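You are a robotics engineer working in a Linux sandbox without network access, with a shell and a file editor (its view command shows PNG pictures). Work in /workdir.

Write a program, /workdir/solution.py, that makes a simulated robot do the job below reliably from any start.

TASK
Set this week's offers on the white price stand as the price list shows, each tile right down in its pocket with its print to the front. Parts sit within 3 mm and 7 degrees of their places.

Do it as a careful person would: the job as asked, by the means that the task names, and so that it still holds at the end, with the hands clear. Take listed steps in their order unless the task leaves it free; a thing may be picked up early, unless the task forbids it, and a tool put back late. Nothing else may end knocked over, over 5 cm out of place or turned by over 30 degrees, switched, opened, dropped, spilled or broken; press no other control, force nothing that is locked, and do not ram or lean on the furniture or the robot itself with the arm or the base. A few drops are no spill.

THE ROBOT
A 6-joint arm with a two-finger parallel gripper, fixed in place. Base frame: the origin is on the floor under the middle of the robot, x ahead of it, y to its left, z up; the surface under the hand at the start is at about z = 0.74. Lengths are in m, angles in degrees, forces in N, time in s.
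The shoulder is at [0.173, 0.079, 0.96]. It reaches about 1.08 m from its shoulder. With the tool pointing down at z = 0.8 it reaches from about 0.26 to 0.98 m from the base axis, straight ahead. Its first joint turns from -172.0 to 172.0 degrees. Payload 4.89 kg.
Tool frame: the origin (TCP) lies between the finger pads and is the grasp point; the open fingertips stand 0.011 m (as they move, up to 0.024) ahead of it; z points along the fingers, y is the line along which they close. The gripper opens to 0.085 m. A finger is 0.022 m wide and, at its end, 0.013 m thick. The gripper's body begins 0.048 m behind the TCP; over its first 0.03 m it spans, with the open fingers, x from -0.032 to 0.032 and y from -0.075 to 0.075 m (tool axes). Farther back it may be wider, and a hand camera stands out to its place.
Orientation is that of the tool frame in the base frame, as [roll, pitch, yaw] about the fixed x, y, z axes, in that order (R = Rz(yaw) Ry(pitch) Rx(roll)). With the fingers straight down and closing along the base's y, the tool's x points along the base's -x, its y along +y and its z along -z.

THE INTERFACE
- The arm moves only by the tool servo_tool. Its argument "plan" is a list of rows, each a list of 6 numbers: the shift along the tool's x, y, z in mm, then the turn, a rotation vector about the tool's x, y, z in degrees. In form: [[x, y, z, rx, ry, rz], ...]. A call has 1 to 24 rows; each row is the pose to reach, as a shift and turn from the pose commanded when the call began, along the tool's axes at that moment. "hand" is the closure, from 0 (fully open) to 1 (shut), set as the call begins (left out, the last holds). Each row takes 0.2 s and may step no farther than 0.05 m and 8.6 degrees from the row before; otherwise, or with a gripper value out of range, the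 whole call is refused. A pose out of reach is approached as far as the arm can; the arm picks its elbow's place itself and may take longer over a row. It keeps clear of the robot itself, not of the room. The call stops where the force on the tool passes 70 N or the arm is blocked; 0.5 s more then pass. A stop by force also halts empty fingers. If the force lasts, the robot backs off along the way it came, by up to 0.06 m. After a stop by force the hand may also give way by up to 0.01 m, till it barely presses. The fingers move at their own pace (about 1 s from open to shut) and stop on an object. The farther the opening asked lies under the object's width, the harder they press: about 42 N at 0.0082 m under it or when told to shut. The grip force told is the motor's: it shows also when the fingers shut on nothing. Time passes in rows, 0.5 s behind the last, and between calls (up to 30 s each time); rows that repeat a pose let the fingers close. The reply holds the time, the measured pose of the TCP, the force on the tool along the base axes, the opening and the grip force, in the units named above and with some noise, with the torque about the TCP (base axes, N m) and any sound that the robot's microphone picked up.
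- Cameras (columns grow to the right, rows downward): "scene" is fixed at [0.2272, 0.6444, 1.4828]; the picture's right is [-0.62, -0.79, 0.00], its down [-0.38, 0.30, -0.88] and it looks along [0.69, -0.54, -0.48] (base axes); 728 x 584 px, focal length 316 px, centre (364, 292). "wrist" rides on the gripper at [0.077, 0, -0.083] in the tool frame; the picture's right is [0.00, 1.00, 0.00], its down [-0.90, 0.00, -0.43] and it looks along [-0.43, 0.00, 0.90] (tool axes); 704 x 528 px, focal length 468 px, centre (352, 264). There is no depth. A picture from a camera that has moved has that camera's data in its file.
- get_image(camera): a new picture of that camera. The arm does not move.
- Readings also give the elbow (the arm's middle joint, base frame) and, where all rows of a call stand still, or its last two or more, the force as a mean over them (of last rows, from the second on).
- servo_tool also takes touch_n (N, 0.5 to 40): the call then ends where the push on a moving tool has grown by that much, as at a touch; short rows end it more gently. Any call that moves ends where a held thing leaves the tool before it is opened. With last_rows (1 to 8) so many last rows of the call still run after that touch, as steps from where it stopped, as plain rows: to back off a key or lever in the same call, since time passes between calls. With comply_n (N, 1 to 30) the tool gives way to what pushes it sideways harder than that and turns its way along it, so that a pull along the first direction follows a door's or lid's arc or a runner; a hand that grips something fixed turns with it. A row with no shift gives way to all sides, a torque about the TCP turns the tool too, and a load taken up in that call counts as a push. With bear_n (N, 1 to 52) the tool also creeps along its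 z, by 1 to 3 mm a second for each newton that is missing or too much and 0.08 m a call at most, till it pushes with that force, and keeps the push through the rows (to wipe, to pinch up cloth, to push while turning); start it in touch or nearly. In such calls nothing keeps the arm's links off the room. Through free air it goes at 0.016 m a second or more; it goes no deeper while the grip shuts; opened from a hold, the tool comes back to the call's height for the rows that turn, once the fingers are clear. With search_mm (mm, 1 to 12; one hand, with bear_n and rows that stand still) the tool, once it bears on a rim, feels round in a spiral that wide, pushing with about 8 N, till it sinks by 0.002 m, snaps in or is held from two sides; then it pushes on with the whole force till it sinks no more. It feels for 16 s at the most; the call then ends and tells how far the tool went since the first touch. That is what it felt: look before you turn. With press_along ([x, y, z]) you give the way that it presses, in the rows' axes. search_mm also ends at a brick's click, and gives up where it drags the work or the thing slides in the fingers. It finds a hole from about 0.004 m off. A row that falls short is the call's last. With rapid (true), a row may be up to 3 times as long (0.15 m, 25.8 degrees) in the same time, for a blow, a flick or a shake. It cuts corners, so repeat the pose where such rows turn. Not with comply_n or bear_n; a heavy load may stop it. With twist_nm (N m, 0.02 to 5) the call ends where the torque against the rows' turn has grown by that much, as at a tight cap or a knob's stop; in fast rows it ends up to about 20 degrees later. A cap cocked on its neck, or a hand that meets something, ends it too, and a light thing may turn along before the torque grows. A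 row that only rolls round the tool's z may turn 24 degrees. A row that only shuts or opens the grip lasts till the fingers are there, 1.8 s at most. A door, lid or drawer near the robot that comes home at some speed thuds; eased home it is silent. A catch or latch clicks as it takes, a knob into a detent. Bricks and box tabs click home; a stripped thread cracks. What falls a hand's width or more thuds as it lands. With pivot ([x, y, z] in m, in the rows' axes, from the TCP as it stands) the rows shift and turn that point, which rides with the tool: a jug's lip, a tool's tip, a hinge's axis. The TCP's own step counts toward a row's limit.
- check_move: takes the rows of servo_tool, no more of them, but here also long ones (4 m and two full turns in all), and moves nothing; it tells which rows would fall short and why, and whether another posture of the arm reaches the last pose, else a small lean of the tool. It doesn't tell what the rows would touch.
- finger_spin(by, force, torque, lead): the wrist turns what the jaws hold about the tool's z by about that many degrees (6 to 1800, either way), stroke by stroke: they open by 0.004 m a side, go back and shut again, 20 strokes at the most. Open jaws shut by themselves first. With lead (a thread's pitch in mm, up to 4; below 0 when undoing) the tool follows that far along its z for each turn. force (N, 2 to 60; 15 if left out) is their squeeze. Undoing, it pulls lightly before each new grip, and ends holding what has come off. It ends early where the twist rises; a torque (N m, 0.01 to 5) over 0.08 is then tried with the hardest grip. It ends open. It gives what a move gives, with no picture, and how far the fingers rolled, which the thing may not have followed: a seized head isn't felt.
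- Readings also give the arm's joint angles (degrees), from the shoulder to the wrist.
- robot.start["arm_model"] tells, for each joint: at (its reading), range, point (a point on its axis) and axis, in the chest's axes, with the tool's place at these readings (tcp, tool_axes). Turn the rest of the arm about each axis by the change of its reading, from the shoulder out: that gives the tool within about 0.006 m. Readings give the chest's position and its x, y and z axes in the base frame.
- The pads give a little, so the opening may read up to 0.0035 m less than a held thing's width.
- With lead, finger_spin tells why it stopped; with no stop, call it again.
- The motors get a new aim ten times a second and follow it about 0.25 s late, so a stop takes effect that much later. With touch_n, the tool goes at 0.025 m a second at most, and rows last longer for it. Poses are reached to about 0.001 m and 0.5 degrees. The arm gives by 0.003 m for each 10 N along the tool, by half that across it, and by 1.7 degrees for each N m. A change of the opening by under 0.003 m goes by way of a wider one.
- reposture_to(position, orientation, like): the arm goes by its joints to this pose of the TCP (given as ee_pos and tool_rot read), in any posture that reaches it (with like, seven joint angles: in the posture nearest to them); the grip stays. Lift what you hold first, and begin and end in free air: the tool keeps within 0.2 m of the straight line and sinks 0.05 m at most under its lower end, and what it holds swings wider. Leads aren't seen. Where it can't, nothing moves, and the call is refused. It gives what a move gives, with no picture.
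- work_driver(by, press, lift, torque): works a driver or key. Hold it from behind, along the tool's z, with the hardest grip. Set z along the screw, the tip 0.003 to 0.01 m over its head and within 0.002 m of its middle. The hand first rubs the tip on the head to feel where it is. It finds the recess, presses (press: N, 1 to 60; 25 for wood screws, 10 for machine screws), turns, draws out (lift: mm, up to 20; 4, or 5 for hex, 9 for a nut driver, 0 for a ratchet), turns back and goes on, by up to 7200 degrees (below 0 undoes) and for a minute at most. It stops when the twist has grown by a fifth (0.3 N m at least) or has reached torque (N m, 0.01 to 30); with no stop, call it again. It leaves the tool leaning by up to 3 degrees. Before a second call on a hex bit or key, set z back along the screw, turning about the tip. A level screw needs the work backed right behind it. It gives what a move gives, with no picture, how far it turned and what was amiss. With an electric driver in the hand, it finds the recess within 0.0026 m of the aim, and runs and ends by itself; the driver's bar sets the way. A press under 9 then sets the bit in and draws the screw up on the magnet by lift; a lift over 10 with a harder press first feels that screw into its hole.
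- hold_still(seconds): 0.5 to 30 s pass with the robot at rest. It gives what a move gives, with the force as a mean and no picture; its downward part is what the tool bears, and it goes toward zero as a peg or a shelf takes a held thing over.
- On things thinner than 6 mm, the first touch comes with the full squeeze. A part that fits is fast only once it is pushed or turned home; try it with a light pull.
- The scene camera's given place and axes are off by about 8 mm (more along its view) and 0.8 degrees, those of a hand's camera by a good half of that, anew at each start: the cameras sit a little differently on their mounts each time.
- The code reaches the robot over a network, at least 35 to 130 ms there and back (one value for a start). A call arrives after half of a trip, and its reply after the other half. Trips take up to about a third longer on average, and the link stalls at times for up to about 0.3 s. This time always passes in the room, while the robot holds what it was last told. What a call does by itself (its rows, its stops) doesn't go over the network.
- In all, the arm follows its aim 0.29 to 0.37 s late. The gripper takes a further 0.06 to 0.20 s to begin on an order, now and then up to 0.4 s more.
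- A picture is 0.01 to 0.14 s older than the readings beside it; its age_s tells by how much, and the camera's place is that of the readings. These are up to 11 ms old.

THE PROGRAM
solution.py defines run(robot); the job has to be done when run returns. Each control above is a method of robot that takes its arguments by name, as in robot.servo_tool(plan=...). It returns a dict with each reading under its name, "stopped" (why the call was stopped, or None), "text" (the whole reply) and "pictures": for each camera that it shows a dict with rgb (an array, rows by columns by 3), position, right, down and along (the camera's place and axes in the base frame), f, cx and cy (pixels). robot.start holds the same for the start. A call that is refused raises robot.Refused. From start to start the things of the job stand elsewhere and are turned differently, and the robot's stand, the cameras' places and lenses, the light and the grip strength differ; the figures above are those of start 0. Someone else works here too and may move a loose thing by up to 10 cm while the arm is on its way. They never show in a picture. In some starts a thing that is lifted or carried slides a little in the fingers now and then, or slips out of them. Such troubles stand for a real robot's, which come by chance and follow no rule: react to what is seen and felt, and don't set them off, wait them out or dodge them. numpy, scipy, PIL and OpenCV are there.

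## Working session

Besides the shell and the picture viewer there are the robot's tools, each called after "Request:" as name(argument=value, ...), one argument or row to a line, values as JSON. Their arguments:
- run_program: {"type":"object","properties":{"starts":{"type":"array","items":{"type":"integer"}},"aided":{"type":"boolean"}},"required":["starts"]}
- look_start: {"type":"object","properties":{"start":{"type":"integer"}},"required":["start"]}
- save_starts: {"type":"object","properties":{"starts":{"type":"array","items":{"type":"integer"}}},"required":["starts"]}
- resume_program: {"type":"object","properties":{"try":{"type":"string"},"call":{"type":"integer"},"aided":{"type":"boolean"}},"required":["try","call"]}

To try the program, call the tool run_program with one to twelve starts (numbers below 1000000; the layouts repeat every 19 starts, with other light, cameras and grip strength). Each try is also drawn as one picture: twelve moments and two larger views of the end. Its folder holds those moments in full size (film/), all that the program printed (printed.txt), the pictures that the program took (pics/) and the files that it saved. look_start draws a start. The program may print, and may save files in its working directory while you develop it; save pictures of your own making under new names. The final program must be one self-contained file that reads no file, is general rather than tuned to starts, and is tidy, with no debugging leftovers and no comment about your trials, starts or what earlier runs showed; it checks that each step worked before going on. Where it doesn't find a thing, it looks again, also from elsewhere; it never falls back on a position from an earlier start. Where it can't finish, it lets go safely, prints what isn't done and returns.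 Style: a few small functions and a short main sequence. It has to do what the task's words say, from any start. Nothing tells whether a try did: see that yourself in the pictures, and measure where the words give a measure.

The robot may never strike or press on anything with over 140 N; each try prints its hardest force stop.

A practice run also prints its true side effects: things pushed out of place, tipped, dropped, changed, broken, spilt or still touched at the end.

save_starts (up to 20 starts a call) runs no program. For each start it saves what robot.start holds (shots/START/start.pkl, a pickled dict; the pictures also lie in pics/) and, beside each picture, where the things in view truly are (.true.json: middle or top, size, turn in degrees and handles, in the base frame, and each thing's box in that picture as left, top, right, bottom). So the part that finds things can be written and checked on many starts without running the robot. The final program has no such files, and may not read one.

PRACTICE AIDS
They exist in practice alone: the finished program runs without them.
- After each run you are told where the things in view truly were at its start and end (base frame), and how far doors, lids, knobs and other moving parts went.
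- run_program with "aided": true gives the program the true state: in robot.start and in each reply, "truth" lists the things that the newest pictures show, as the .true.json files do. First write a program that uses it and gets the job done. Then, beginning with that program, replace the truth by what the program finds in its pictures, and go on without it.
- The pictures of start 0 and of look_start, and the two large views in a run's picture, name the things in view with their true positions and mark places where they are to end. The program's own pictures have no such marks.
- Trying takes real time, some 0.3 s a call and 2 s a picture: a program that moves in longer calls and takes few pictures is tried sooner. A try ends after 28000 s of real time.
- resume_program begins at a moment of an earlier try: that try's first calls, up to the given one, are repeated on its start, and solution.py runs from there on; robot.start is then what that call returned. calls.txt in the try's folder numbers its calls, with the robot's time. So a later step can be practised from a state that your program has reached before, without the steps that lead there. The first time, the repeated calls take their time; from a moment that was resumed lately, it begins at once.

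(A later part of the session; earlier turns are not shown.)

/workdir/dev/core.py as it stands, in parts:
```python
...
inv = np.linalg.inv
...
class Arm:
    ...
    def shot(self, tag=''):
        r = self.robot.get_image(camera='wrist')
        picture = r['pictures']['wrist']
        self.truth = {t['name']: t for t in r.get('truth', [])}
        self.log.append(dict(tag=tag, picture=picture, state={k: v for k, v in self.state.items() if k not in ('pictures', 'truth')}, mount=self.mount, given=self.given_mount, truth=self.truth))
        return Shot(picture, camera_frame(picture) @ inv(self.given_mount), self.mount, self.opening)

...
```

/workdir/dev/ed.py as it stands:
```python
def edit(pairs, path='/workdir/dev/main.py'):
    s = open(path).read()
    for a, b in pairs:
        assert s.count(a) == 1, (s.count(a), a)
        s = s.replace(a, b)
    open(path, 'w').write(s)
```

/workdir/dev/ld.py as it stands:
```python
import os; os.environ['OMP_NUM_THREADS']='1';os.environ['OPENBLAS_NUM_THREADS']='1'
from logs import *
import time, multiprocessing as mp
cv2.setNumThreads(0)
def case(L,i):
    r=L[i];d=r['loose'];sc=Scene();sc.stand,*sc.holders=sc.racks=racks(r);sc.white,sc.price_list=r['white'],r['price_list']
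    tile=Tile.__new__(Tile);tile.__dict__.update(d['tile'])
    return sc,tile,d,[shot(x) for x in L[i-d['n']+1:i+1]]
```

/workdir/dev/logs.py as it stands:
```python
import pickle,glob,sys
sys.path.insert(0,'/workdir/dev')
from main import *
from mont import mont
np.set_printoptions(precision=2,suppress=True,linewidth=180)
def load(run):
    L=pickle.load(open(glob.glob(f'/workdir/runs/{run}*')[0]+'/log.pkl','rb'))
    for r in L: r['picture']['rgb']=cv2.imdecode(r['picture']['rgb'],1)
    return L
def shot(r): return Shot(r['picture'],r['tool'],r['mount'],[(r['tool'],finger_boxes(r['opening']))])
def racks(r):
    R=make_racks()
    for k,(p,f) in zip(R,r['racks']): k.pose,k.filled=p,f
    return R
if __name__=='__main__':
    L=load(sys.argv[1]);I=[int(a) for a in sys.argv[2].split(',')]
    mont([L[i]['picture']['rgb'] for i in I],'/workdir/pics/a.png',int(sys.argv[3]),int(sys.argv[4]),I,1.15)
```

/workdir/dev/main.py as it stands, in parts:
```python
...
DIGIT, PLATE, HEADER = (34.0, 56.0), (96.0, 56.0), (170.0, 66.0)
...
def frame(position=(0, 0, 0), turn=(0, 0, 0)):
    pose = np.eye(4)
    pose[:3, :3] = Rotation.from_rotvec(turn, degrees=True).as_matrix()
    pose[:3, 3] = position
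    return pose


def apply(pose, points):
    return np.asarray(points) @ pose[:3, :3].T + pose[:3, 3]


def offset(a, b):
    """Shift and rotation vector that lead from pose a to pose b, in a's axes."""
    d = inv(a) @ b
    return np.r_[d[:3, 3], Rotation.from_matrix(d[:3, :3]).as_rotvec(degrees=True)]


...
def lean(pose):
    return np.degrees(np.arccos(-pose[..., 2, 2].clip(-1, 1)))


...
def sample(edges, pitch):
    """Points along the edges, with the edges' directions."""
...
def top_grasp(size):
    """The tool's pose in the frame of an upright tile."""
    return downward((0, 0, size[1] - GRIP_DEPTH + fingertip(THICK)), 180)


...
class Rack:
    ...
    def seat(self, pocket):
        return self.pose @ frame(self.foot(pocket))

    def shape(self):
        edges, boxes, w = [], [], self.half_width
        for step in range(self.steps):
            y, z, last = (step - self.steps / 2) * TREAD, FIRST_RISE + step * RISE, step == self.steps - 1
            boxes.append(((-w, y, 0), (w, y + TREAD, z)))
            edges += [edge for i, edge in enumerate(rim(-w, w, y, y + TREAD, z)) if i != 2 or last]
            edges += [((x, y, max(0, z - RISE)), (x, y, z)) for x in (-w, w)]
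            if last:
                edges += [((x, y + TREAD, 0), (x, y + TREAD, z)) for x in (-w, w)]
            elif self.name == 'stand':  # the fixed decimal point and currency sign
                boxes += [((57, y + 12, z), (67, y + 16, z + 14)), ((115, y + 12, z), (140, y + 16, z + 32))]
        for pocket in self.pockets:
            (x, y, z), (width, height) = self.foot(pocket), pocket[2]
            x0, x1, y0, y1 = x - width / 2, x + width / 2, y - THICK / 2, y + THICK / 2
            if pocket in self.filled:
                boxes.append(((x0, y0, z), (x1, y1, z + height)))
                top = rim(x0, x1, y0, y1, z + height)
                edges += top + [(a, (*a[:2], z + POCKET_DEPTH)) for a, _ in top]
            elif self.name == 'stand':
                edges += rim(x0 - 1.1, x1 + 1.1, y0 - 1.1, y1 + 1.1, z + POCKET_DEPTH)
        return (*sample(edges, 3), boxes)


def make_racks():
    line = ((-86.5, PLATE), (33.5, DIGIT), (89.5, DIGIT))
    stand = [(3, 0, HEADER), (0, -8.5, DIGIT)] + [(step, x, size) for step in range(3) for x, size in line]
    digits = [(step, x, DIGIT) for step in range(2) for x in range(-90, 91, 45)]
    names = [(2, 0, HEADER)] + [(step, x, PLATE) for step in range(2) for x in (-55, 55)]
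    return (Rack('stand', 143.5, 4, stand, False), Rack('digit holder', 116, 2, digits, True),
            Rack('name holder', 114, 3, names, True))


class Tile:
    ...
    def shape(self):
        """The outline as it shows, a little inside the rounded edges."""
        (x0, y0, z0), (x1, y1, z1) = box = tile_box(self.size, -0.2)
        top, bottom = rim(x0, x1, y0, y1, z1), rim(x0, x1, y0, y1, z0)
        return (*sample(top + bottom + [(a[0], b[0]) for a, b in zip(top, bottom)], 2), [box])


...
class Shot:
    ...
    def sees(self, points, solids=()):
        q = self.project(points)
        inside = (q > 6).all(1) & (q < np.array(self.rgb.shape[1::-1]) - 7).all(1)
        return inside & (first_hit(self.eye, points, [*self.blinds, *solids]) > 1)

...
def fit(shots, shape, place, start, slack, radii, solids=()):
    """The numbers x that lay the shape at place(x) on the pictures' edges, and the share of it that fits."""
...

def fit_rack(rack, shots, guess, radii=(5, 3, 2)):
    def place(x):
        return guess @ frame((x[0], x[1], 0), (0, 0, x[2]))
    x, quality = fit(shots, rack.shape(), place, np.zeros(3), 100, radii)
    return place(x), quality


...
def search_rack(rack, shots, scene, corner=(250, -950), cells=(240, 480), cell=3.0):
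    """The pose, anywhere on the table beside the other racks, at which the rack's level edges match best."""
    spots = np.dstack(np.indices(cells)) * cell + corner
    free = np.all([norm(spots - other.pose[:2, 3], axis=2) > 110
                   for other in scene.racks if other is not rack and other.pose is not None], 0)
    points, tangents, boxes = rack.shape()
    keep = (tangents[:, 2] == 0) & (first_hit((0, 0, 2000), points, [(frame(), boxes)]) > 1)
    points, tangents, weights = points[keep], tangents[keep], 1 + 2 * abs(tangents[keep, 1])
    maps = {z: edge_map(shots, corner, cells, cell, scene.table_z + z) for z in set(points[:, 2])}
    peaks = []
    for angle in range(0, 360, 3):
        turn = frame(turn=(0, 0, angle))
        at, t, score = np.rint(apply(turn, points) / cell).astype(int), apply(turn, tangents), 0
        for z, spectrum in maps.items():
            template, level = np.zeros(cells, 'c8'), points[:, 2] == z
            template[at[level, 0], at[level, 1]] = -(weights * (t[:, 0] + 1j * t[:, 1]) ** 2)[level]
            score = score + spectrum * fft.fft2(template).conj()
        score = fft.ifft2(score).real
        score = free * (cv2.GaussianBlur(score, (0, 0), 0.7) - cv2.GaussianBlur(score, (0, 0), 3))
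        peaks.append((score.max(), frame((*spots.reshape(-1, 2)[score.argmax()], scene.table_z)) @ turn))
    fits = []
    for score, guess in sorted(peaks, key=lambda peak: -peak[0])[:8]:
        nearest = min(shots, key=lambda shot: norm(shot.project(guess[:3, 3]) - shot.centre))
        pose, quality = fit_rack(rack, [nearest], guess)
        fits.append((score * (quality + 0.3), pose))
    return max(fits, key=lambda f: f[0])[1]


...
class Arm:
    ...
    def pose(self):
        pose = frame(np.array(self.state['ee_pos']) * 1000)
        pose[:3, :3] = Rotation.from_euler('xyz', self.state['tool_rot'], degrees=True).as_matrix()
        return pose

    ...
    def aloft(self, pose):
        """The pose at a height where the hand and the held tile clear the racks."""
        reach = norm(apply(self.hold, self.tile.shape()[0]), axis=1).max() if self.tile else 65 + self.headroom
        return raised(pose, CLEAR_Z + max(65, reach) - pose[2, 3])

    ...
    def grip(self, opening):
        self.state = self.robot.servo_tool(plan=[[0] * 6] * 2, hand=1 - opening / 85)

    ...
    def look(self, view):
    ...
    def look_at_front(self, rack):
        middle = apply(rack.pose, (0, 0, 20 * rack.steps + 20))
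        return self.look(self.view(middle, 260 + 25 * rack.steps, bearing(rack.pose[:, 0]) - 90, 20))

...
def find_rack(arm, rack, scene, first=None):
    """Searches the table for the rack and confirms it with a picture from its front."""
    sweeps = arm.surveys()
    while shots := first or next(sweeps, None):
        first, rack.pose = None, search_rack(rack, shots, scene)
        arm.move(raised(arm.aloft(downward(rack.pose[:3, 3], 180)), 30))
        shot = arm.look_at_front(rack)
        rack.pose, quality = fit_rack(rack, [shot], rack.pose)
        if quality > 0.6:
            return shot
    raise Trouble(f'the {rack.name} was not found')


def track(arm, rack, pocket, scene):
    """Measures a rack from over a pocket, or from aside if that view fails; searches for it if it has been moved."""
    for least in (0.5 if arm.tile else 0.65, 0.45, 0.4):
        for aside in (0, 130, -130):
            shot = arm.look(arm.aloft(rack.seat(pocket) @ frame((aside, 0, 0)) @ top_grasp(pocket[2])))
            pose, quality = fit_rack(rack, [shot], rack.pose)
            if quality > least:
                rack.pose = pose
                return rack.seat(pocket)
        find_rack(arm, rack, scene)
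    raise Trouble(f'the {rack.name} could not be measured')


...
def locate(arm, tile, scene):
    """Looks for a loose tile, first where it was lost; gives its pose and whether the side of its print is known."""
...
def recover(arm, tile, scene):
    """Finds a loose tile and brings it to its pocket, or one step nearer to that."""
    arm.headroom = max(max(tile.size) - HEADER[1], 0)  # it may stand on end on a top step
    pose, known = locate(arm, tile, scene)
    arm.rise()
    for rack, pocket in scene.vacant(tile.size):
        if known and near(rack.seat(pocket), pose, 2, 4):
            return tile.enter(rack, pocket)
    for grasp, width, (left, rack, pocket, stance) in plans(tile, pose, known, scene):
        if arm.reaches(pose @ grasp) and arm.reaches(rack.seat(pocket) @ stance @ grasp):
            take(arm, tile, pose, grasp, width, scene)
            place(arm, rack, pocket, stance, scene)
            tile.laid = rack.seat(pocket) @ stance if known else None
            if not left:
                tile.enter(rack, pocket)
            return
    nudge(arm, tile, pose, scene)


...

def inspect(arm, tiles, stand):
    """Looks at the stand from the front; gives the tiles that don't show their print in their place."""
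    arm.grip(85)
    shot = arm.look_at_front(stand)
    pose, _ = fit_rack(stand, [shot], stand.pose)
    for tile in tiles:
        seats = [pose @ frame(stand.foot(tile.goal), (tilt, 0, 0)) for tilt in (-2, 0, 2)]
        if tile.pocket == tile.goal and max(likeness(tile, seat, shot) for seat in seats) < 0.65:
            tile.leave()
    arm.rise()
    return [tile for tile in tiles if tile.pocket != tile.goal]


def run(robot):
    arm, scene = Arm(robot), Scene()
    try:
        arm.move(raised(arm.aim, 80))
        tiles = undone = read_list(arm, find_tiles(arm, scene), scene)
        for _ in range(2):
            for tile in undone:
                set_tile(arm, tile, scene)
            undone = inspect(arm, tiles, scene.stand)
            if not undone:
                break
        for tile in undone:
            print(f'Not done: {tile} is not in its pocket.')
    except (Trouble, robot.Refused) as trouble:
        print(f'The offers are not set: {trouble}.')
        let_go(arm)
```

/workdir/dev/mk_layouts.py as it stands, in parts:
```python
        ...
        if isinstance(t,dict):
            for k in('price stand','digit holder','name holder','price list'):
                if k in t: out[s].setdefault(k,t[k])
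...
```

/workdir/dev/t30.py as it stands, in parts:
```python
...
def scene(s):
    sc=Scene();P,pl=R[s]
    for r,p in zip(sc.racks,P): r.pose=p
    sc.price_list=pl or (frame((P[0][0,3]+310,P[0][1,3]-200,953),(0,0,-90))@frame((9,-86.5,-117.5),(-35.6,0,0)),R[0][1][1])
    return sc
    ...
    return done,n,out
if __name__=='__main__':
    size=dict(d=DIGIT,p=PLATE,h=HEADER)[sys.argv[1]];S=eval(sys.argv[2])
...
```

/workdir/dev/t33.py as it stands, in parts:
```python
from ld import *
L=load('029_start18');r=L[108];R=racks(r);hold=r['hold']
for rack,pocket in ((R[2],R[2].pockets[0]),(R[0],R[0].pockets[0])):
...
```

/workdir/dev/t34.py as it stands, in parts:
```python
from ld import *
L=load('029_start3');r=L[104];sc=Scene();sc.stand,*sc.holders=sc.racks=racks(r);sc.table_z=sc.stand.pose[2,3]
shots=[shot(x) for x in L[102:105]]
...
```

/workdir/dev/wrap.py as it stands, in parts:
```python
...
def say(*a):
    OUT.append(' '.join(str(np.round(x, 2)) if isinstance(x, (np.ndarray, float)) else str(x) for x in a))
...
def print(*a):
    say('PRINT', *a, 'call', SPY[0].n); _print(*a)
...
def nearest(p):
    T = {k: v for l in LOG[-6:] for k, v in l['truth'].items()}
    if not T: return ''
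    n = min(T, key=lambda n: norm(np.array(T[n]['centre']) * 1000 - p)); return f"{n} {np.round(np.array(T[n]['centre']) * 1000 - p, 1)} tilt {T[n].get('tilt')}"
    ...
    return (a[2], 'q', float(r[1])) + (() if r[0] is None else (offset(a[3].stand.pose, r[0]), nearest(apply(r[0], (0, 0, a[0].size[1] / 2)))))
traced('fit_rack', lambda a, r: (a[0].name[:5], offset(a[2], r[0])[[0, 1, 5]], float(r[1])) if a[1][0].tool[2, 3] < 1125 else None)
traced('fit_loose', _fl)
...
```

```bash
cd /workdir; grep -n "" runs/032_start1/out.txt | sed -n '/take.*header/,$p' | cut -c1-200 | head -24; grep -n "plans\|locate" runs/032_start1/out.txt | cut -c1-170
```

```text
122:  take 105 the header for step 4, +0 mm from the middle opening 8.1 (15s)
123:  fit_rack 106 stand [ 2.56 -0.42 -0.01] 0.61 
124:SHOVE stand [-45   0   0] 0.0 error [-42.44  -0.42  -0.01]
125:SHOVE WRONG
126:  fit_rack 107 stand [ 0.37 -0.29 -0.  ] 0.82 
127:    touch 4 short by [ 0.29  0.12 17.9 ] at [  0.93  58.88 261.18   0.25 179.8   -0.  ] call 440
128:PRINT Trouble with the header for step 4, +0 mm from the middle: something was in the way. call 440
129:    touch 5 short by [0.56 0.1  9.9 ] at [-324.23  139.87  163.18    1.97  179.79    0.15] call 445
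130:  likeliest 113 [744.4 164.6 876. ] 0.72 
131:  fit_loose 113 [744.4 164.6 830. ] q 0.93 [-324.65  140.2    96.03    0.17    0.05   -1.47] offer header [-0.6 -0.   0.3] tilt 0 (18s)
132:  locate 113 [-324.65  140.1    96.03    0.      0.05   -1.47] True (39s)
133:  take 114 the header for step 4, +0 mm from the middle opening 7.8 (16s)
134:  fit_rack 115 stand [-0.5   0.11  0.01] 0.83 
135:    touch 4 short by [ 1.71 -1.31 17.8 ] at [   1.62   60.27  261.28   -0.42 -179.9    -0.16] call 477
136:PRINT Trouble with the header for step 4, +0 mm from the middle: something was in the way. call 477
137:    touch 5 short by [ 0.02 -1.61 23.79] at [-324.91  141.59  177.28    1.99  179.99    0.47] call 482
138:  likeliest 121 [746.1 165.9 876. ] 0.7 
139:  fit_loose 121 [746.1 165.9 830. ] q 0.87 [-323.58  139.22   95.98   -0.08   -0.03   -1.36] offer header [ 0.2 -0.5  0.3] tilt 0 (18s)
140:  locate 121 [-323.58  139.26   95.98   -0.     -0.03   -1.36] True (36s)
141:  take 122 the header for step 4, +0 mm from the middle opening 7.9 (19s)
142:  fit_rack 123 stand [ 0.1  -0.25  0.01] 0.82 
143:    touch 4 short by [ 0.7  -1.55 17.8 ] at [  -0.18   60.51  262.88   -0.28 -179.9    -0.16] call 514
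144:PRINT Trouble with the header for step 4, +0 mm from the middle: something was in the way. call 514
145:    touch 5 short by [-0.49 -0.24  9.8 ] at [-325.96  140.55  164.88   -1.85 -179.89   -0.16] call 519
69:  locate 63 [  84.87 -116.98   12.03    0.27   -0.02  169.93] False (99s)
70:  plans 63 27 8.0 lean 0 0 stand (3, 0) [0. 0. 0. 0. 0. 0.] (10s)
90:  locate 85 [ -2.72  64.03 193.92  -0.23 179.86   0.  ] False (40s)
91:  plans 85 6 8.0 lean 1 1 stand (3, 0) [   0.   -0.   56. -180.    0.    0.] (7s)
98:  locate 92 [ 49.97  41.84 109.94   0.    -0.04   9.83] True (44s)
99:  plans 92 39 8.0 lean 0 0 stand (2, 33.5) [0. 0. 0. 0. 0. 0.] (8s)
132:  locate 113 [-324.65  140.1    96.03    0.      0.05   -1.47] True (39s)
140:  locate 121 [-323.58  139.26   95.98   -0.     -0.03   -1.36] True (36s)
148:  locate 129 [-324.06  140.61   96.01   -0.     -0.01   -1.35] True (46s)
199:  locate 161 [  1.66  64.64 137.93  -0.    -0.41  -0.68] True (34s)
200:  plans 161 6 8.0 lean 0 0 stand (0, 89.5) [0. 0. 0. 0. 0. 0.] (7s)
207:  locate 168 [-325.03  141.3    95.86   -0.     -0.     -1.5 ] True (38s)
```

```bash
cd /workdir; sed -n '60,99p;185,200p' runs/032_start1/out.txt | grep "fit_loose\|PRINT\|likeness" | cut -c1-170
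```

```text
PRINT Trouble with the digit for step 3, +34 mm from the middle: it is not in the fingers. call 215
  fit_loose 57 [ 687.8 -308.6  830. ] q 0.56 [ 55.45 -59.24  92.22  11.66  88.07  -4.54] number eight tile [ -1.3 -11.9 -10.5] tilt 0 (21s)
  fit_loose 63 [ 591.32 -246.06  832.53] q 0.78 [  84.92 -116.71   12.03    0.58    0.13  -10.06] number nine tile [-0.5 -1.   0.3] tilt 0 (23s)
  fit_loose 85 [ 685.  -160.3  830. ] q 0.91 [ -2.58  64.37 137.92   0.7   -0.14   0.15] number nine tile [-0.5  0.2  0.4] tilt 0 (22s)
  fit_loose 92 [ 684.5 -161.8  830. ] q 0.9 [  49.95   41.91  109.94    0.04    0.22 -170.17] number four tile [ 0.1 -0.2  0.3] tilt 0 (21s)
  likeness 155 34.0 0.9 
  likeness 155 34.0 0.93 
  likeness 155 34.0 0.08 
  likeness 155 34.0 0.98 
  likeness 155 34.0 0.96 
  likeness 155 34.0 0.95 
  likeness 155 34.0 0.98 
  likeness 155 96.0 0.93 
  likeness 155 96.0 0.95 
  likeness 155 96.0 0.98 
  fit_loose 161 [ 539.86 -259.82  830.  ] q 0.9 [  1.66  64.81 137.93  -0.65  -0.55 179.32] number nine tile [-0.8  0.2  0.4] tilt 0 (14s)
```

```bash
cd /workdir/dev; cat > t35.py <<'EOF'
from ld import *
import re,random
def score(rack,s,guess):
    points,tangents,boxes=shape=rack.shape()
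    place=lambda x: guess@frame((x[0],x[1],0),(0,0,x[2]))
    x,q=fit([s],shape,place,np.zeros(3),100,(5,3,2))
    k=tangents[:,0]==0
    x2,e=fit([s],(points[k],tangents[k],boxes),place,x,100,(2,))
    return place(x),q,e,s.sees(apply(place(x),points),[(place(x),boxes)]).mean()
def go(run):
    L=load(run);out=[];random.seed(1)
    for l in open(glob.glob(f'/workdir/runs/{run}*')[0]+'/out.txt'):
        w=l.split()
        if w and w[0]=='fit_rack' and int(w[1])>10:
            r=L[int(w[1])];R=racks(r);rack=R['sdn'.index(w[2][0])];s=shot(r)
            if lean(r['tool'])>3: continue
            t=r['truth'].get({'s':'price stand','d':'digit holder','n':'name holder'}[w[2][0]])
            if r['hold'] is not None:
                n=apply(inv(r['hold']),(0,0,0));tk=[m for m in open(glob.glob(f'/workdir/runs/{run}*')[0]+'/out.txt') if m.split()[:1]==['take'] and int(m.split()[1])<int(w[1])][-1]
                wd,h=DIGIT if 'digit' in tk else PLATE if 'namepl' in tk else HEADER
                s.blinds.append((r['tool']@r['hold'],[((-wd/2-2,-6,-10),(wd/2+2,6,h+2))]))
            if not t: continue
            true=frame((*(np.array(t['centre'][:2])*1000),rack.pose[2,3]),(0,0,t['yaw']))
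            true=score(rack,s,true)[0]
            for k in range(14):
                sh=(0,0) if k==0 else (random.uniform(-60,60),random.uniform(-2,2)) if k<6 else (random.uniform(-2,2),random.uniform(-30,30)) if k<11 else (random.uniform(-30,30),random.uniform(-25,25))
                p,q,e,v=score(rack,s,true@frame((*sh,0)));err=offset(true,p)
                out.append((run,int(w[1]),w[2][0],r['hold'] is not None,k,q,e,v,err[0],err[1]))
    return out
if __name__=='__main__':
    O=sum(mp.Pool(2).map(go,['032_start20','032_start4','032_start1','029_start18','029_start5','029_start11','029_start10','029_start3'],1),[])
    pickle.dump(O,open('t35.pkl','wb'))
EOF
time python t35.py; cat > t36.py <<'EOF'
import pickle,numpy as np
O=pickle.load(open('t35.pkl','rb'))
for r in 'sdn':
  for h in (False,True):
    A=np.array([o[4:] for o in O if o[2]==r and o[3]==h],float)
    if not len(A): continue
    g=A[A[:,0]==0];b=A[np.hypot(A[:,4],A[:,5])>2.5]
    P=lambda a,p:np.percentile(a,p).round(2)
    print(r,h,len(g),'true q',P(g[:,1],(0,2,10,50)),'e',P(g[:,2],(0,2,10,50)),'vis',P(g[:,3],(0,5,50)),'|',len(b),'false q',P(b[:,1],(90,99,100)),'min',P(np.minimum(b[:,1],b[:,2]),(90,99,100)))
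EOF
python t36.py
```

```text
s True 163 true q [0.73 0.74 0.78 0.85] e [0.59 0.62 0.66 0.79] vis [0.09 0.26 0.47] | 1924 false q [0.66 0.79 0.92] min [0.37 0.53 0.82]
d False 76 true q [0.74 0.77 0.83 0.89] e [0.69 0.74 0.81 0.92] vis [0.14 0.45 0.66] | 886 false q [0.65 0.73 0.86] min [0.54 0.67 0.82]
n False 34 true q [0.54 0.71 0.83 0.91] e [0.55 0.66 0.76 0.86] vis [0.22 0.27 0.59] | 398 false q [0.69 0.78 0.8 ] min [0.38 0.48 0.49]
n True 22 true q [0. 0. 0. 0.] e [0. 0. 0. 0.] vis [0. 0. 0.] | 274 false q [0.6  0.79 0.98] min [0.21 0.35 0.5 ]
real	3m35.399s
user	6m17.683s
sys	0m6.008s
```

```bash
cd /workdir/dev; cat > t36.py <<'EOF'
import pickle,numpy as np
O=pickle.load(open('t35.pkl','rb'))
B=sorted([o for o in O if np.hypot(o[8],o[9])>2.5],key=lambda o:-min(o[5],o[6]))
for o in B[:28]: print(o[0][4:],o[1],o[2],int(o[3]),*np.round(o[5:],2),end=' | ')
print()
for t in (.45,.5,.55,.6,.65): print(t,sum(min(o[5],o[6])>t for o in B),sum(min(o[5],o[6])>t and np.hypot(o[8],o[9])>5 for o in B),sum(o[5]>t for o in B),len(B), 'true rejected',sum(min(o[5],o[6])<=t for o in O if o[4]==0 and o[7]>.05))
G=sorted([o for o in O if o[4]==0 and o[7]>.02],key=lambda o:min(o[5],o[6]))
for o in G[:14]: print(o[0][4:],o[1],o[2],int(o[3]),*np.round(o[5:8],2),end=' | ')
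EOF
python t36.py
```

```text
start3 11 d 0 0.82 0.83 0.71 -44.87 -0.01 | start20 31 s 1 0.82 0.89 0.08 0.3 16.79 | start20 31 s 1 0.82 0.87 0.08 0.39 21.97 | start1 11 d 0 0.86 0.82 0.71 -44.93 0.0 | start1 96 s 1 0.82 0.9 0.09 -0.14 -12.77 | start1 96 s 1 0.82 0.9 0.09 -0.14 -12.78 | start20 31 s 1 0.81 0.92 0.09 0.17 7.89 | start1 96 s 1 0.79 0.87 0.09 -0.2 -25.18 | start4 11 d 0 0.79 0.78 0.73 -44.93 -0.01 | start10 11 d 0 0.79 0.75 0.7 -44.93 -0.01 | start4 11 d 0 0.75 0.78 0.73 -45.11 -0.01 | start1 96 s 1 0.75 0.81 0.09 0.15 23.97 | start1 96 s 1 0.75 0.81 0.09 0.15 23.93 | start1 96 s 1 0.75 0.81 0.09 0.15 23.96 | start1 16 d 0 0.73 0.71 0.72 -44.96 0.01 | start5 11 d 0 0.74 0.7 0.7 -44.99 0.01 | start18 64 d 0 0.73 0.68 0.7 -45.03 0.01 | start20 94 s 1 0.72 0.68 0.12 -55.76 0.41 | start18 64 d 0 0.73 0.68 0.7 -45.03 0.01 | start18 13 d 0 0.75 0.67 0.34 -34.02 -0.01 | start11 13 d 0 0.71 0.67 0.33 -34.04 0.0 | start11 13 d 0 0.71 0.67 0.33 -34.04 0.0 | start18 13 d 0 0.76 0.67 0.34 -33.98 -0.01 | start1 12 d 0 0.73 0.67 0.73 -33.94 0.01 | start1 12 d 0 0.73 0.67 0.73 -33.94 0.01 | start1 32 d 0 0.67 0.74 0.59 -44.99 0.02 | start20 18 d 0 0.72 0.66 0.79 44.97 0.01 | start1 15 d 0 0.66 0.68 0.14 -0.02 7.52 | 
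0.45 266 264 1330 3482 true rejected 3
0.5 149 148 1121 3482 true rejected 3
0.55 84 84 883 3482 true rejected 5
0.6 48 48 659 3482 true rejected 6
0.65 31 31 390 3482 true rejected 18
start11 78 n 1 0.97 0.0 0.18 | start11 100 n 1 0.99 0.0 0.14 | start3 93 n 1 0.55 0.39 0.52 | start3 101 n 0 0.54 0.55 0.63 | start18 136 n 1 0.83 0.55 0.58 | start1 149 s 1 0.82 0.59 0.48 | start1 71 s 1 0.81 0.61 0.52 | start1 153 s 1 0.73 0.61 0.45 | start1 93 s 1 0.78 0.62 0.51 | start5 51 s 1 0.8 0.62 0.45 | start1 115 s 1 0.82 0.62 0.51 | start3 59 s 1 0.82 0.63 0.5 | start1 97 s 1 0.74 0.63 0.45 | start11 44 s 1 0.86 0.64 0.54 | 
```

```bash
cd /workdir/dev; python - <<'EOF'
from ed import edit
edit([
('''        return (*sample(edges, 3), boxes)

''','''        return (*sample(edges, 3), boxes)

    def crosswise(self):
        """The part of the shape that shows a shift along the steps."""
        points, tangents, boxes = self.shape()
        keep = tangents[:, 0] == 0
        return points[keep], tangents[keep], boxes

'''),
('''def fit_rack(rack, shots, guess, radii=(5, 3, 2)):
''','''def fit_rack(shape, shots, guess, radii=(5, 3, 2)):
'''),
('fit(shots, rack.shape(), place, np.zeros(3), 100, radii)','fit(shots, shape, place, np.zeros(3), 100, radii)'),
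('fit_rack(rack, [nearest], guess)','fit_rack(rack.shape(), [nearest], guess)'),
('rack.pose, quality = fit_rack(rack, [shot], rack.pose)','rack.pose, quality = fit_rack(rack.shape(), [shot], rack.pose)'),
('''    """Measures a rack from over a pocket, or from aside if that view fails; searches for it if it has been moved."""
    for least in (0.5 if arm.tile else 0.65, 0.45, 0.4):
        for aside in (0, 130, -130):
            shot = arm.look(arm.aloft(rack.seat(pocket) @ frame((aside, 0, 0)) @ top_grasp(pocket[2])))
            pose, quality = fit_rack(rack, [shot], rack.pose)
            if quality > least:
''','''    """Measures a rack from over a pocket, and from aside if need be; searches for it if it has been moved."""
    for least in (0.55, 0.4, 0.3):
        shots = []
        for aside in (0, -130, 130):
            shots.append(arm.look(arm.aloft(rack.seat(pocket) @ frame((aside, 0, 0)) @ top_grasp(pocket[2]))))
            pose, quality = fit_rack(rack.shape(), shots, rack.pose)
            if min(quality, fit_rack(rack.crosswise(), shots, pose, (2,))[1]) > least:
'''),
('''    pose, known = locate(arm, tile, scene)
''','''    nearest = min(scene.racks, key=lambda rack: norm(rack.pose[:2, 3] - tile.spot[:2]))
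    track(arm, nearest, nearest.pockets[0], scene)
    pose, known = locate(arm, tile, scene)
'''),
('''def inspect(arm, tiles, stand):
    """Looks at the stand from the front; gives the tiles that don't show their print in their place."""
    arm.grip(85)
    shot = arm.look_at_front(stand)
    pose, _ = fit_rack(stand, [shot], stand.pose)
''','''def inspect(arm, tiles, scene):
    """Looks at the stand from the front; gives the tiles that don't show their print in their place."""
    stand = scene.stand
    track(arm, stand, stand.pockets[0], scene)
    arm.grip(85)
    shot = arm.look_at_front(stand)
    pose, _ = fit_rack(stand.shape(), [shot], stand.pose)
'''),
('inspect(arm, tiles, scene.stand)','inspect(arm, tiles, scene)'),
])
edit([("(a[0].name[:5], offset(a[2], r[0])[[0, 1, 5]], float(r[1])) if a[1][0].tool[2, 3] < 1125 else None","('e' if len(a) > 3 else 'q', offset(a[2], r[0])[[0, 1, 5]], float(r[1])) if traceback.extract_stack()[-3].name != 'search_rack' else None")],'wrap.py')
EOF
cat > shove.py <<'EOF'

_track = track
LATE = {}
def track(arm, rack, pocket, scene):
    true = rack.pose
    k = random.random(); a = random.uniform(0, 6.28); d = random.uniform(8, 100)
    if not LATE.get('on') and random.random() < 0.4:
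        shift, turn = ((d * np.cos(a), d * np.sin(a), 0), random.uniform(-20, 20) * (k < .2)) if k < .4 else (random.choice(((d, 0, 0), (-d, 0, 0), (0, 20, 0), (0, -20, 0), (12, 0, 0))), 0)
        rack.pose = true @ frame(shift, (0, 0, turn))
        try: r = _track(arm, rack, pocket, scene)
        except Trouble: rack.pose = true; raise
        e = offset(true, rack.pose)[[0, 1, 5]]
        say('SHOVE', rack.name, np.array(shift).round(), float(turn), 'error', e)
        if abs(e).max() > 3: say('SHOVE WRONG'); rack.pose = true; return _track(arm, rack, pocket, scene)
        return r
    r = _track(arm, rack, pocket, scene)
    if LATE.get('on') is rack: LATE['on'] = None; say('SHOVE late resolved', offset(LATE['true'], rack.pose)[[0, 1, 5]])
    elif not LATE.get('on') and rack.name not in LATE and random.random() < 0.3 and traceback.extract_stack()[-2].name in ('pick', 'place'):
        LATE.update({rack.name: 1, 'on': rack, 'true': rack.pose}); shift = (d * np.cos(a), d * np.sin(a), 0)
        rack.pose = rack.pose @ frame(shift); say('SHOVE LATE', rack.name, np.array(shift).round()); return rack.seat(pocket)
    return r
EOF
cat > sv.py <<'EOF'
import sys,glob
for d in sorted(glob.glob(f'/workdir/runs/{sys.argv[1]}*')):
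  print(d);q=[];n=0
  for l in open(d+'/out.txt'):
    w=l.split()
    if w[0]=='fit_rack': q.append(w[-1])
    elif w[0]=='search_rack': q.append('S')
    elif w[0]=='SHOVE' and 'error' in l and max(abs(float(x)) for x in l.split('[')[-1].strip(' ]\n').split())<1.5: n+=1;q=[]
    elif w[0] in('SHOVE','PRINT','stop'): print(l.strip()[:120],'|',' '.join(q));q=[]
    elif w[0] in('take','PUSH'): q=[]
  print(n,'shoves resolved')
EOF
cat main.py wrap.py shove.py > ../solution.py; python -c "import ast;ast.parse(open('/workdir/solution.py').read())"
```

```text
(no output)
```

Request:
run_program(
  starts=[0,2,13],
  aided=true,
)

```text
start 0: the program ran to its end; ended at 1114 s after 528 calls; force stops 0; side effects: none; picture: runs/033_start0/film.png
truly, at the start (base frame, m): price stand middle [0.628, -0.218, 0.816], turned -95.0 degrees; six cans nameplate middle [0.575, 0.134, 0.822], turned -87.0 degrees; number one tile middle [0.582, -0.515, 0.822], turned -104.0 degrees; number two tile middle [0.5, -0.633, 0.78], turned -104.0 degrees; number nine tile middle [0.593, -0.471, 0.822], turned -104.0 degrees; mint water nameplate middle [0.525, 0.131, 0.78], turned -87.0 degrees; number three tile middle [0.533, -0.502, 0.78], turned -104.0 degrees; number eight tile middle [0.57, -0.558, 0.822], turned -104.0 degrees; green tea nameplate middle [0.581, 0.024, 0.822], turned -87.0 degrees; number four tile middle [0.559, -0.602, 0.822], turned -104.0 degrees; number five tile middle [0.511, -0.59, 0.78], turned -104.0 degrees; offer header middle [0.628, 0.082, 0.869], turned -87.0 degrees; number seven tile middle [0.544, -0.459, 0.78], turned -104.0 degrees; number zero tile middle [0.522, -0.546, 0.78], turned -104.0 degrees; digit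 holder middle [0.557, -0.555, 0.774], turned -104.0 degrees; number six tile middle [0.548, -0.646, 0.822], turned -104.0 degrees
truly, at the end (base frame, m): price stand middle [0.628, -0.218, 0.816], turned -95.0 degrees; six cans nameplate middle [0.55, -0.125, 0.78], turned -95.0 degrees; number one tile middle [0.543, -0.202, 0.78], turned -95.0 degrees; number two tile middle [0.539, -0.244, 0.78], turned -95.0 degrees; number nine tile middle [0.534, -0.3, 0.78], turned -95.0 degrees; mint water nameplate middle [0.6, -0.129, 0.822], turned -95.0 degrees; number three tile middle [0.589, -0.248, 0.822], turned -95.0 degrees; number eight tile middle [0.583, -0.304, 0.822], turned -95.0 degrees; green tea nameplate middle [0.649, -0.134, 0.864], turned -95.0 degrees; number four tile middle [0.638, -0.253, 0.864], turned -95.0 degrees; number five tile middle [0.633, -0.308, 0.864], turned -95.0 degrees; offer header middle [0.692, -0.224, 0.911], turned -95.0 degrees; jasmine tea nameplate middle [0.531, 0.021, 0.78], turned -87.0 degrees; number seven tile middle [0.544, -0.459, 0.78], turned -104.0 degrees; name holder middle [0.589, 0.08, 0.795], turned -87.0 degrees; number zero tile middle [0.522, -0.546, 0.78], turned -104.0 degrees
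Trouble with the digit for step 2, +90 mm from the middle: something was in the way.
Trouble with the nameplate for step 2, -86 mm from the middle: the fingers met something on the way down.

start 2: the program ran to its end; ended at 1102 s after 504 calls; force stops 0; side effects: none; picture: runs/033_start2/film.png
truly, at the start (base frame, m): price stand middle [0.72, -0.179, 0.816], turned -94.0 degrees; six cans nameplate middle [0.725, 0.182, 0.822], turned -126.0 degrees; number one tile middle [0.676, -0.441, 0.822], turned -72.0 degrees; number two tile middle [0.671, -0.585, 0.78], turned -72.0 degrees; number nine tile middle [0.662, -0.399, 0.822], turned -72.0 degrees; mint water nameplate middle [0.685, 0.211, 0.78], turned -126.0 degrees; number three tile middle [0.628, -0.457, 0.78], turned -72.0 degrees; number eight tile middle [0.69, -0.484, 0.822], turned -72.0 degrees; green tea nameplate middle [0.661, 0.093, 0.822], turned -126.0 degrees; number four tile middle [0.704, -0.527, 0.822], turned -72.0 degrees; number five tile middle [0.657, -0.543, 0.78], turned -72.0 degrees; offer header middle [0.734, 0.108, 0.869], turned -126.0 degrees
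truly, at the end (base frame, m): price stand middle [0.72, -0.179, 0.816], turned -94.0 degrees; six cans nameplate middle [0.639, -0.087, 0.78], turned -94.0 degrees; number one tile middle [0.634, -0.165, 0.78], turned -93.0 degrees; number two tile middle [0.631, -0.207, 0.78], turned -93.0 degrees; number nine tile middle [0.628, -0.263, 0.78], turned -93.0 degrees; mint water nameplate middle [0.689, -0.09, 0.822], turned -94.0 degrees; number three tile middle [0.681, -0.21, 0.822], turned -94.0 degrees; number eight tile middle [0.678, -0.266, 0.822], turned -94.0 degrees; green tea nameplate middle [0.739, -0.093, 0.864], turned -94.0 degrees; number four tile middle [0.731, -0.213, 0.864], turned -93.0 degrees; number five tile middle [0.728, -0.269, 0.864], turned -94.0 degrees; offer header middle [0.783, -0.183, 0.911], turned -94.0 degrees; number seven tile middle [0.614, -0.415, 0.78], turned -72.0 degrees; jasmine tea nameplate middle [0.62, 0.122, 0.78], turned -126.0 degrees; name holder middle [0.702, 0.131, 0.795], turned -126.0 degrees; number zero tile middle [0.643, -0.5, 0.78], turned -72.0 degrees
Trouble with the digit for step 1, -8 mm from the middle: the pocket was not felt.

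start 13: the program ran to its end; ended at 1056 s after 483 calls; force stops 0; side effects: none; picture: runs/033_start13/film.png
truly, at the start (base frame, m): price stand middle [0.562, -0.224, 0.816], turned -155.0 degrees; six cans nameplate middle [0.512, 0.123, 0.822], turned -84.0 degrees; number one tile middle [0.504, -0.492, 0.822], turned -63.0 degrees; number two tile middle [0.521, -0.635, 0.78], turned -63.0 degrees; number nine tile middle [0.483, -0.452, 0.822], turned -63.0 degrees; mint water nameplate middle [0.462, 0.118, 0.78], turned -84.0 degrees; number three tile middle [0.459, -0.515, 0.78], turned -63.0 degrees; number eight tile middle [0.524, -0.533, 0.822], turned -63.0 degrees; green tea nameplate middle [0.523, 0.014, 0.822], turned -84.0 degrees; number four tile middle [0.545, -0.573, 0.822], turned -63.0 degrees; number five tile middle [0.5, -0.595, 0.78], turned -63.0 degrees; offer header middle [0.567, 0.073, 0.869], turned -84.0 degrees; jasmine tea nameplate middle [0.473, 0.009, 0.78], turned -84.0 degrees; number seven tile middle [0.439, -0.475, 0.78], turned -63.0 degrees; price list middle [0.847, -0.42, 0.953], turned -90.0 degrees; digit holder middle [0.512, -0.539, 0.774], turned -63.0 degrees
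truly, at the end (base frame, m): price stand middle [0.562, -0.224, 0.816], turned -155.0 degrees; six cans nameplate middle [0.603, -0.109, 0.78], turned -155.0 degrees; number one tile middle [0.533, -0.142, 0.78], turned -154.0 degrees; number two tile middle [0.495, -0.16, 0.78], turned -154.0 degrees; number nine tile middle [0.444, -0.184, 0.78], turned -154.0 degrees; mint water nameplate middle [0.624, -0.154, 0.822], turned -155.0 degrees; number three tile middle [0.516, -0.205, 0.822], turned -155.0 degrees; number eight tile middle [0.465, -0.229, 0.822], turned -155.0 degrees; green tea nameplate middle [0.645, -0.199, 0.864], turned -155.0 degrees; number four tile middle [0.538, -0.25, 0.864], turned -154.0 degrees; number five tile middle [0.487, -0.274, 0.864], turned -155.0 degrees; offer header middle [0.589, -0.281, 0.911], turned -155.0 degrees; jasmine tea nameplate middle [0.473, 0.009, 0.78], turned -84.0 degrees; name holder middle [0.529, 0.07, 0.795], turned -84.0 degrees
Trouble with the digit for step 1, +90 mm from the middle: something was in the way.
Trouble with the nameplate for step 1, -86 mm from the middle: the fingers met something on the way down.
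```

```bash
cd /workdir; cp dev/final_v1.py solution.py; python dev/sv.py 033
```

```text
/workdir/runs/033_start0
SHOVE LATE stand [24.  2.  0.] | 0.87 0.79
PRINT Trouble with the digit for step 2, +90 mm from the middle: something was in the way. call 207 | 
SHOVE late resolved [ 0.36 -0.39  0.05] | 0.53 0.26 0.59 0.23 0.52 0.16 S 0.95 0.87 0.82
SHOVE LATE name holder [36. 23.  0.] | 0.96 0.91
PRINT Trouble with the nameplate for step 2, -86 mm from the middle: the fingers met something on the way down. call 396 | 
SHOVE late resolved [ 0.24  0.09 -0.06] | 0.35 0.16 0.39 0.13 0.33 0.14 S 0.95 0.83 0.81
10 shoves resolved
/workdir/runs/033_start13
SHOVE LATE stand [-13.  60.   0.] | 0.96 0.92
PRINT Trouble with the digit for step 1, +90 mm from the middle: something was in the way. call 131 | 
SHOVE late resolved [-0.26 -0.36  0.  ] | 0.16 0.17 0.15 0.16 0.15 0.17 S 0.96 0.95 0.87
SHOVE LATE name holder [44. 38.  0.] | 0.95 0.89
PRINT Trouble with the nameplate for step 1, -86 mm from the middle: the fingers met something on the way down. call 358 | 
SHOVE late resolved [-0.43  0.02  0.02] | 0.18 0.18 0.19 0.11 0.17 0.12 S 0.91 0.89 0.71
7 shoves resolved
/workdir/runs/033_start2
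SHOVE digit holder [12  0  0] 0.0 error [10.23  0.28  0.08] | S S 0.91 S 0.93 0.69 0.56
SHOVE WRONG | 
SHOVE LATE stand [-22. -50.   0.] | 0.91 0.9
PRINT Trouble with the digit for step 1, -8 mm from the middle: the pocket was not felt. call 44 | 
SHOVE late resolved [0.18 0.17 0.02] | 0.25 0.21 0.25 0.27 0.25 0.27 S 0.98 0.9 0.98
11 shoves resolved
```

```bash
cd /workdir/dev; python - <<'EOF'
from ed import edit
edit([("for least in (0.55, 0.4, 0.3):","for least in (0.6, 0.4, 0.3):")])
import ast,re
src=open('main.py').read();t=ast.parse(src)
names=[n.name for n in ast.walk(t) if isinstance(n,(ast.FunctionDef,ast.ClassDef))]+[x.id for n in t.body if isinstance(n,ast.Assign) for g in n.targets for x in ast.walk(g) if isinstance(x,ast.Name)]+[a.asname or a.name for n in t.body if isinstance(n,(ast.Import,ast.ImportFrom)) for a in n.names]
print('unused:',[n for n in names if len(re.findall(r'\b'+n+r'\b',src))<2])
print([l.strip() for l in src.split('\n') if re.search(r'open\(|truth|pickle|imwrite|  # ',l)], max(map(len,src.split('\n'))), len(src.split('\n')))
EOF
for d in ../runs/033*; do grep fit_rack $d/out.txt | tail -3 | awk '{printf "%s %s; ", $3, $NF}'; done; cp main.py final_v2.py; cp main.py ../solution.py
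```

```text
unused: ['run', '__str__']
["elif self.name == 'stand':  # the fixed decimal point and currency sign", "# Resting on the pocket's front lip levels the tile and shows how far it has slid in the fingers.", 'ways = ways[middle[0] + ways[:, 0] >= front]  # nearer to the robot, the table may end', 'arm.headroom = max(max(tile.size) - HEADER[1], 0)  # it may stand on end on a top step'] 120 1080
q 0.73; e 0.65; q 0.81; q 0.8; e 0.71; q 0.83; q 0.77; e 0.67; q 0.81; 
```

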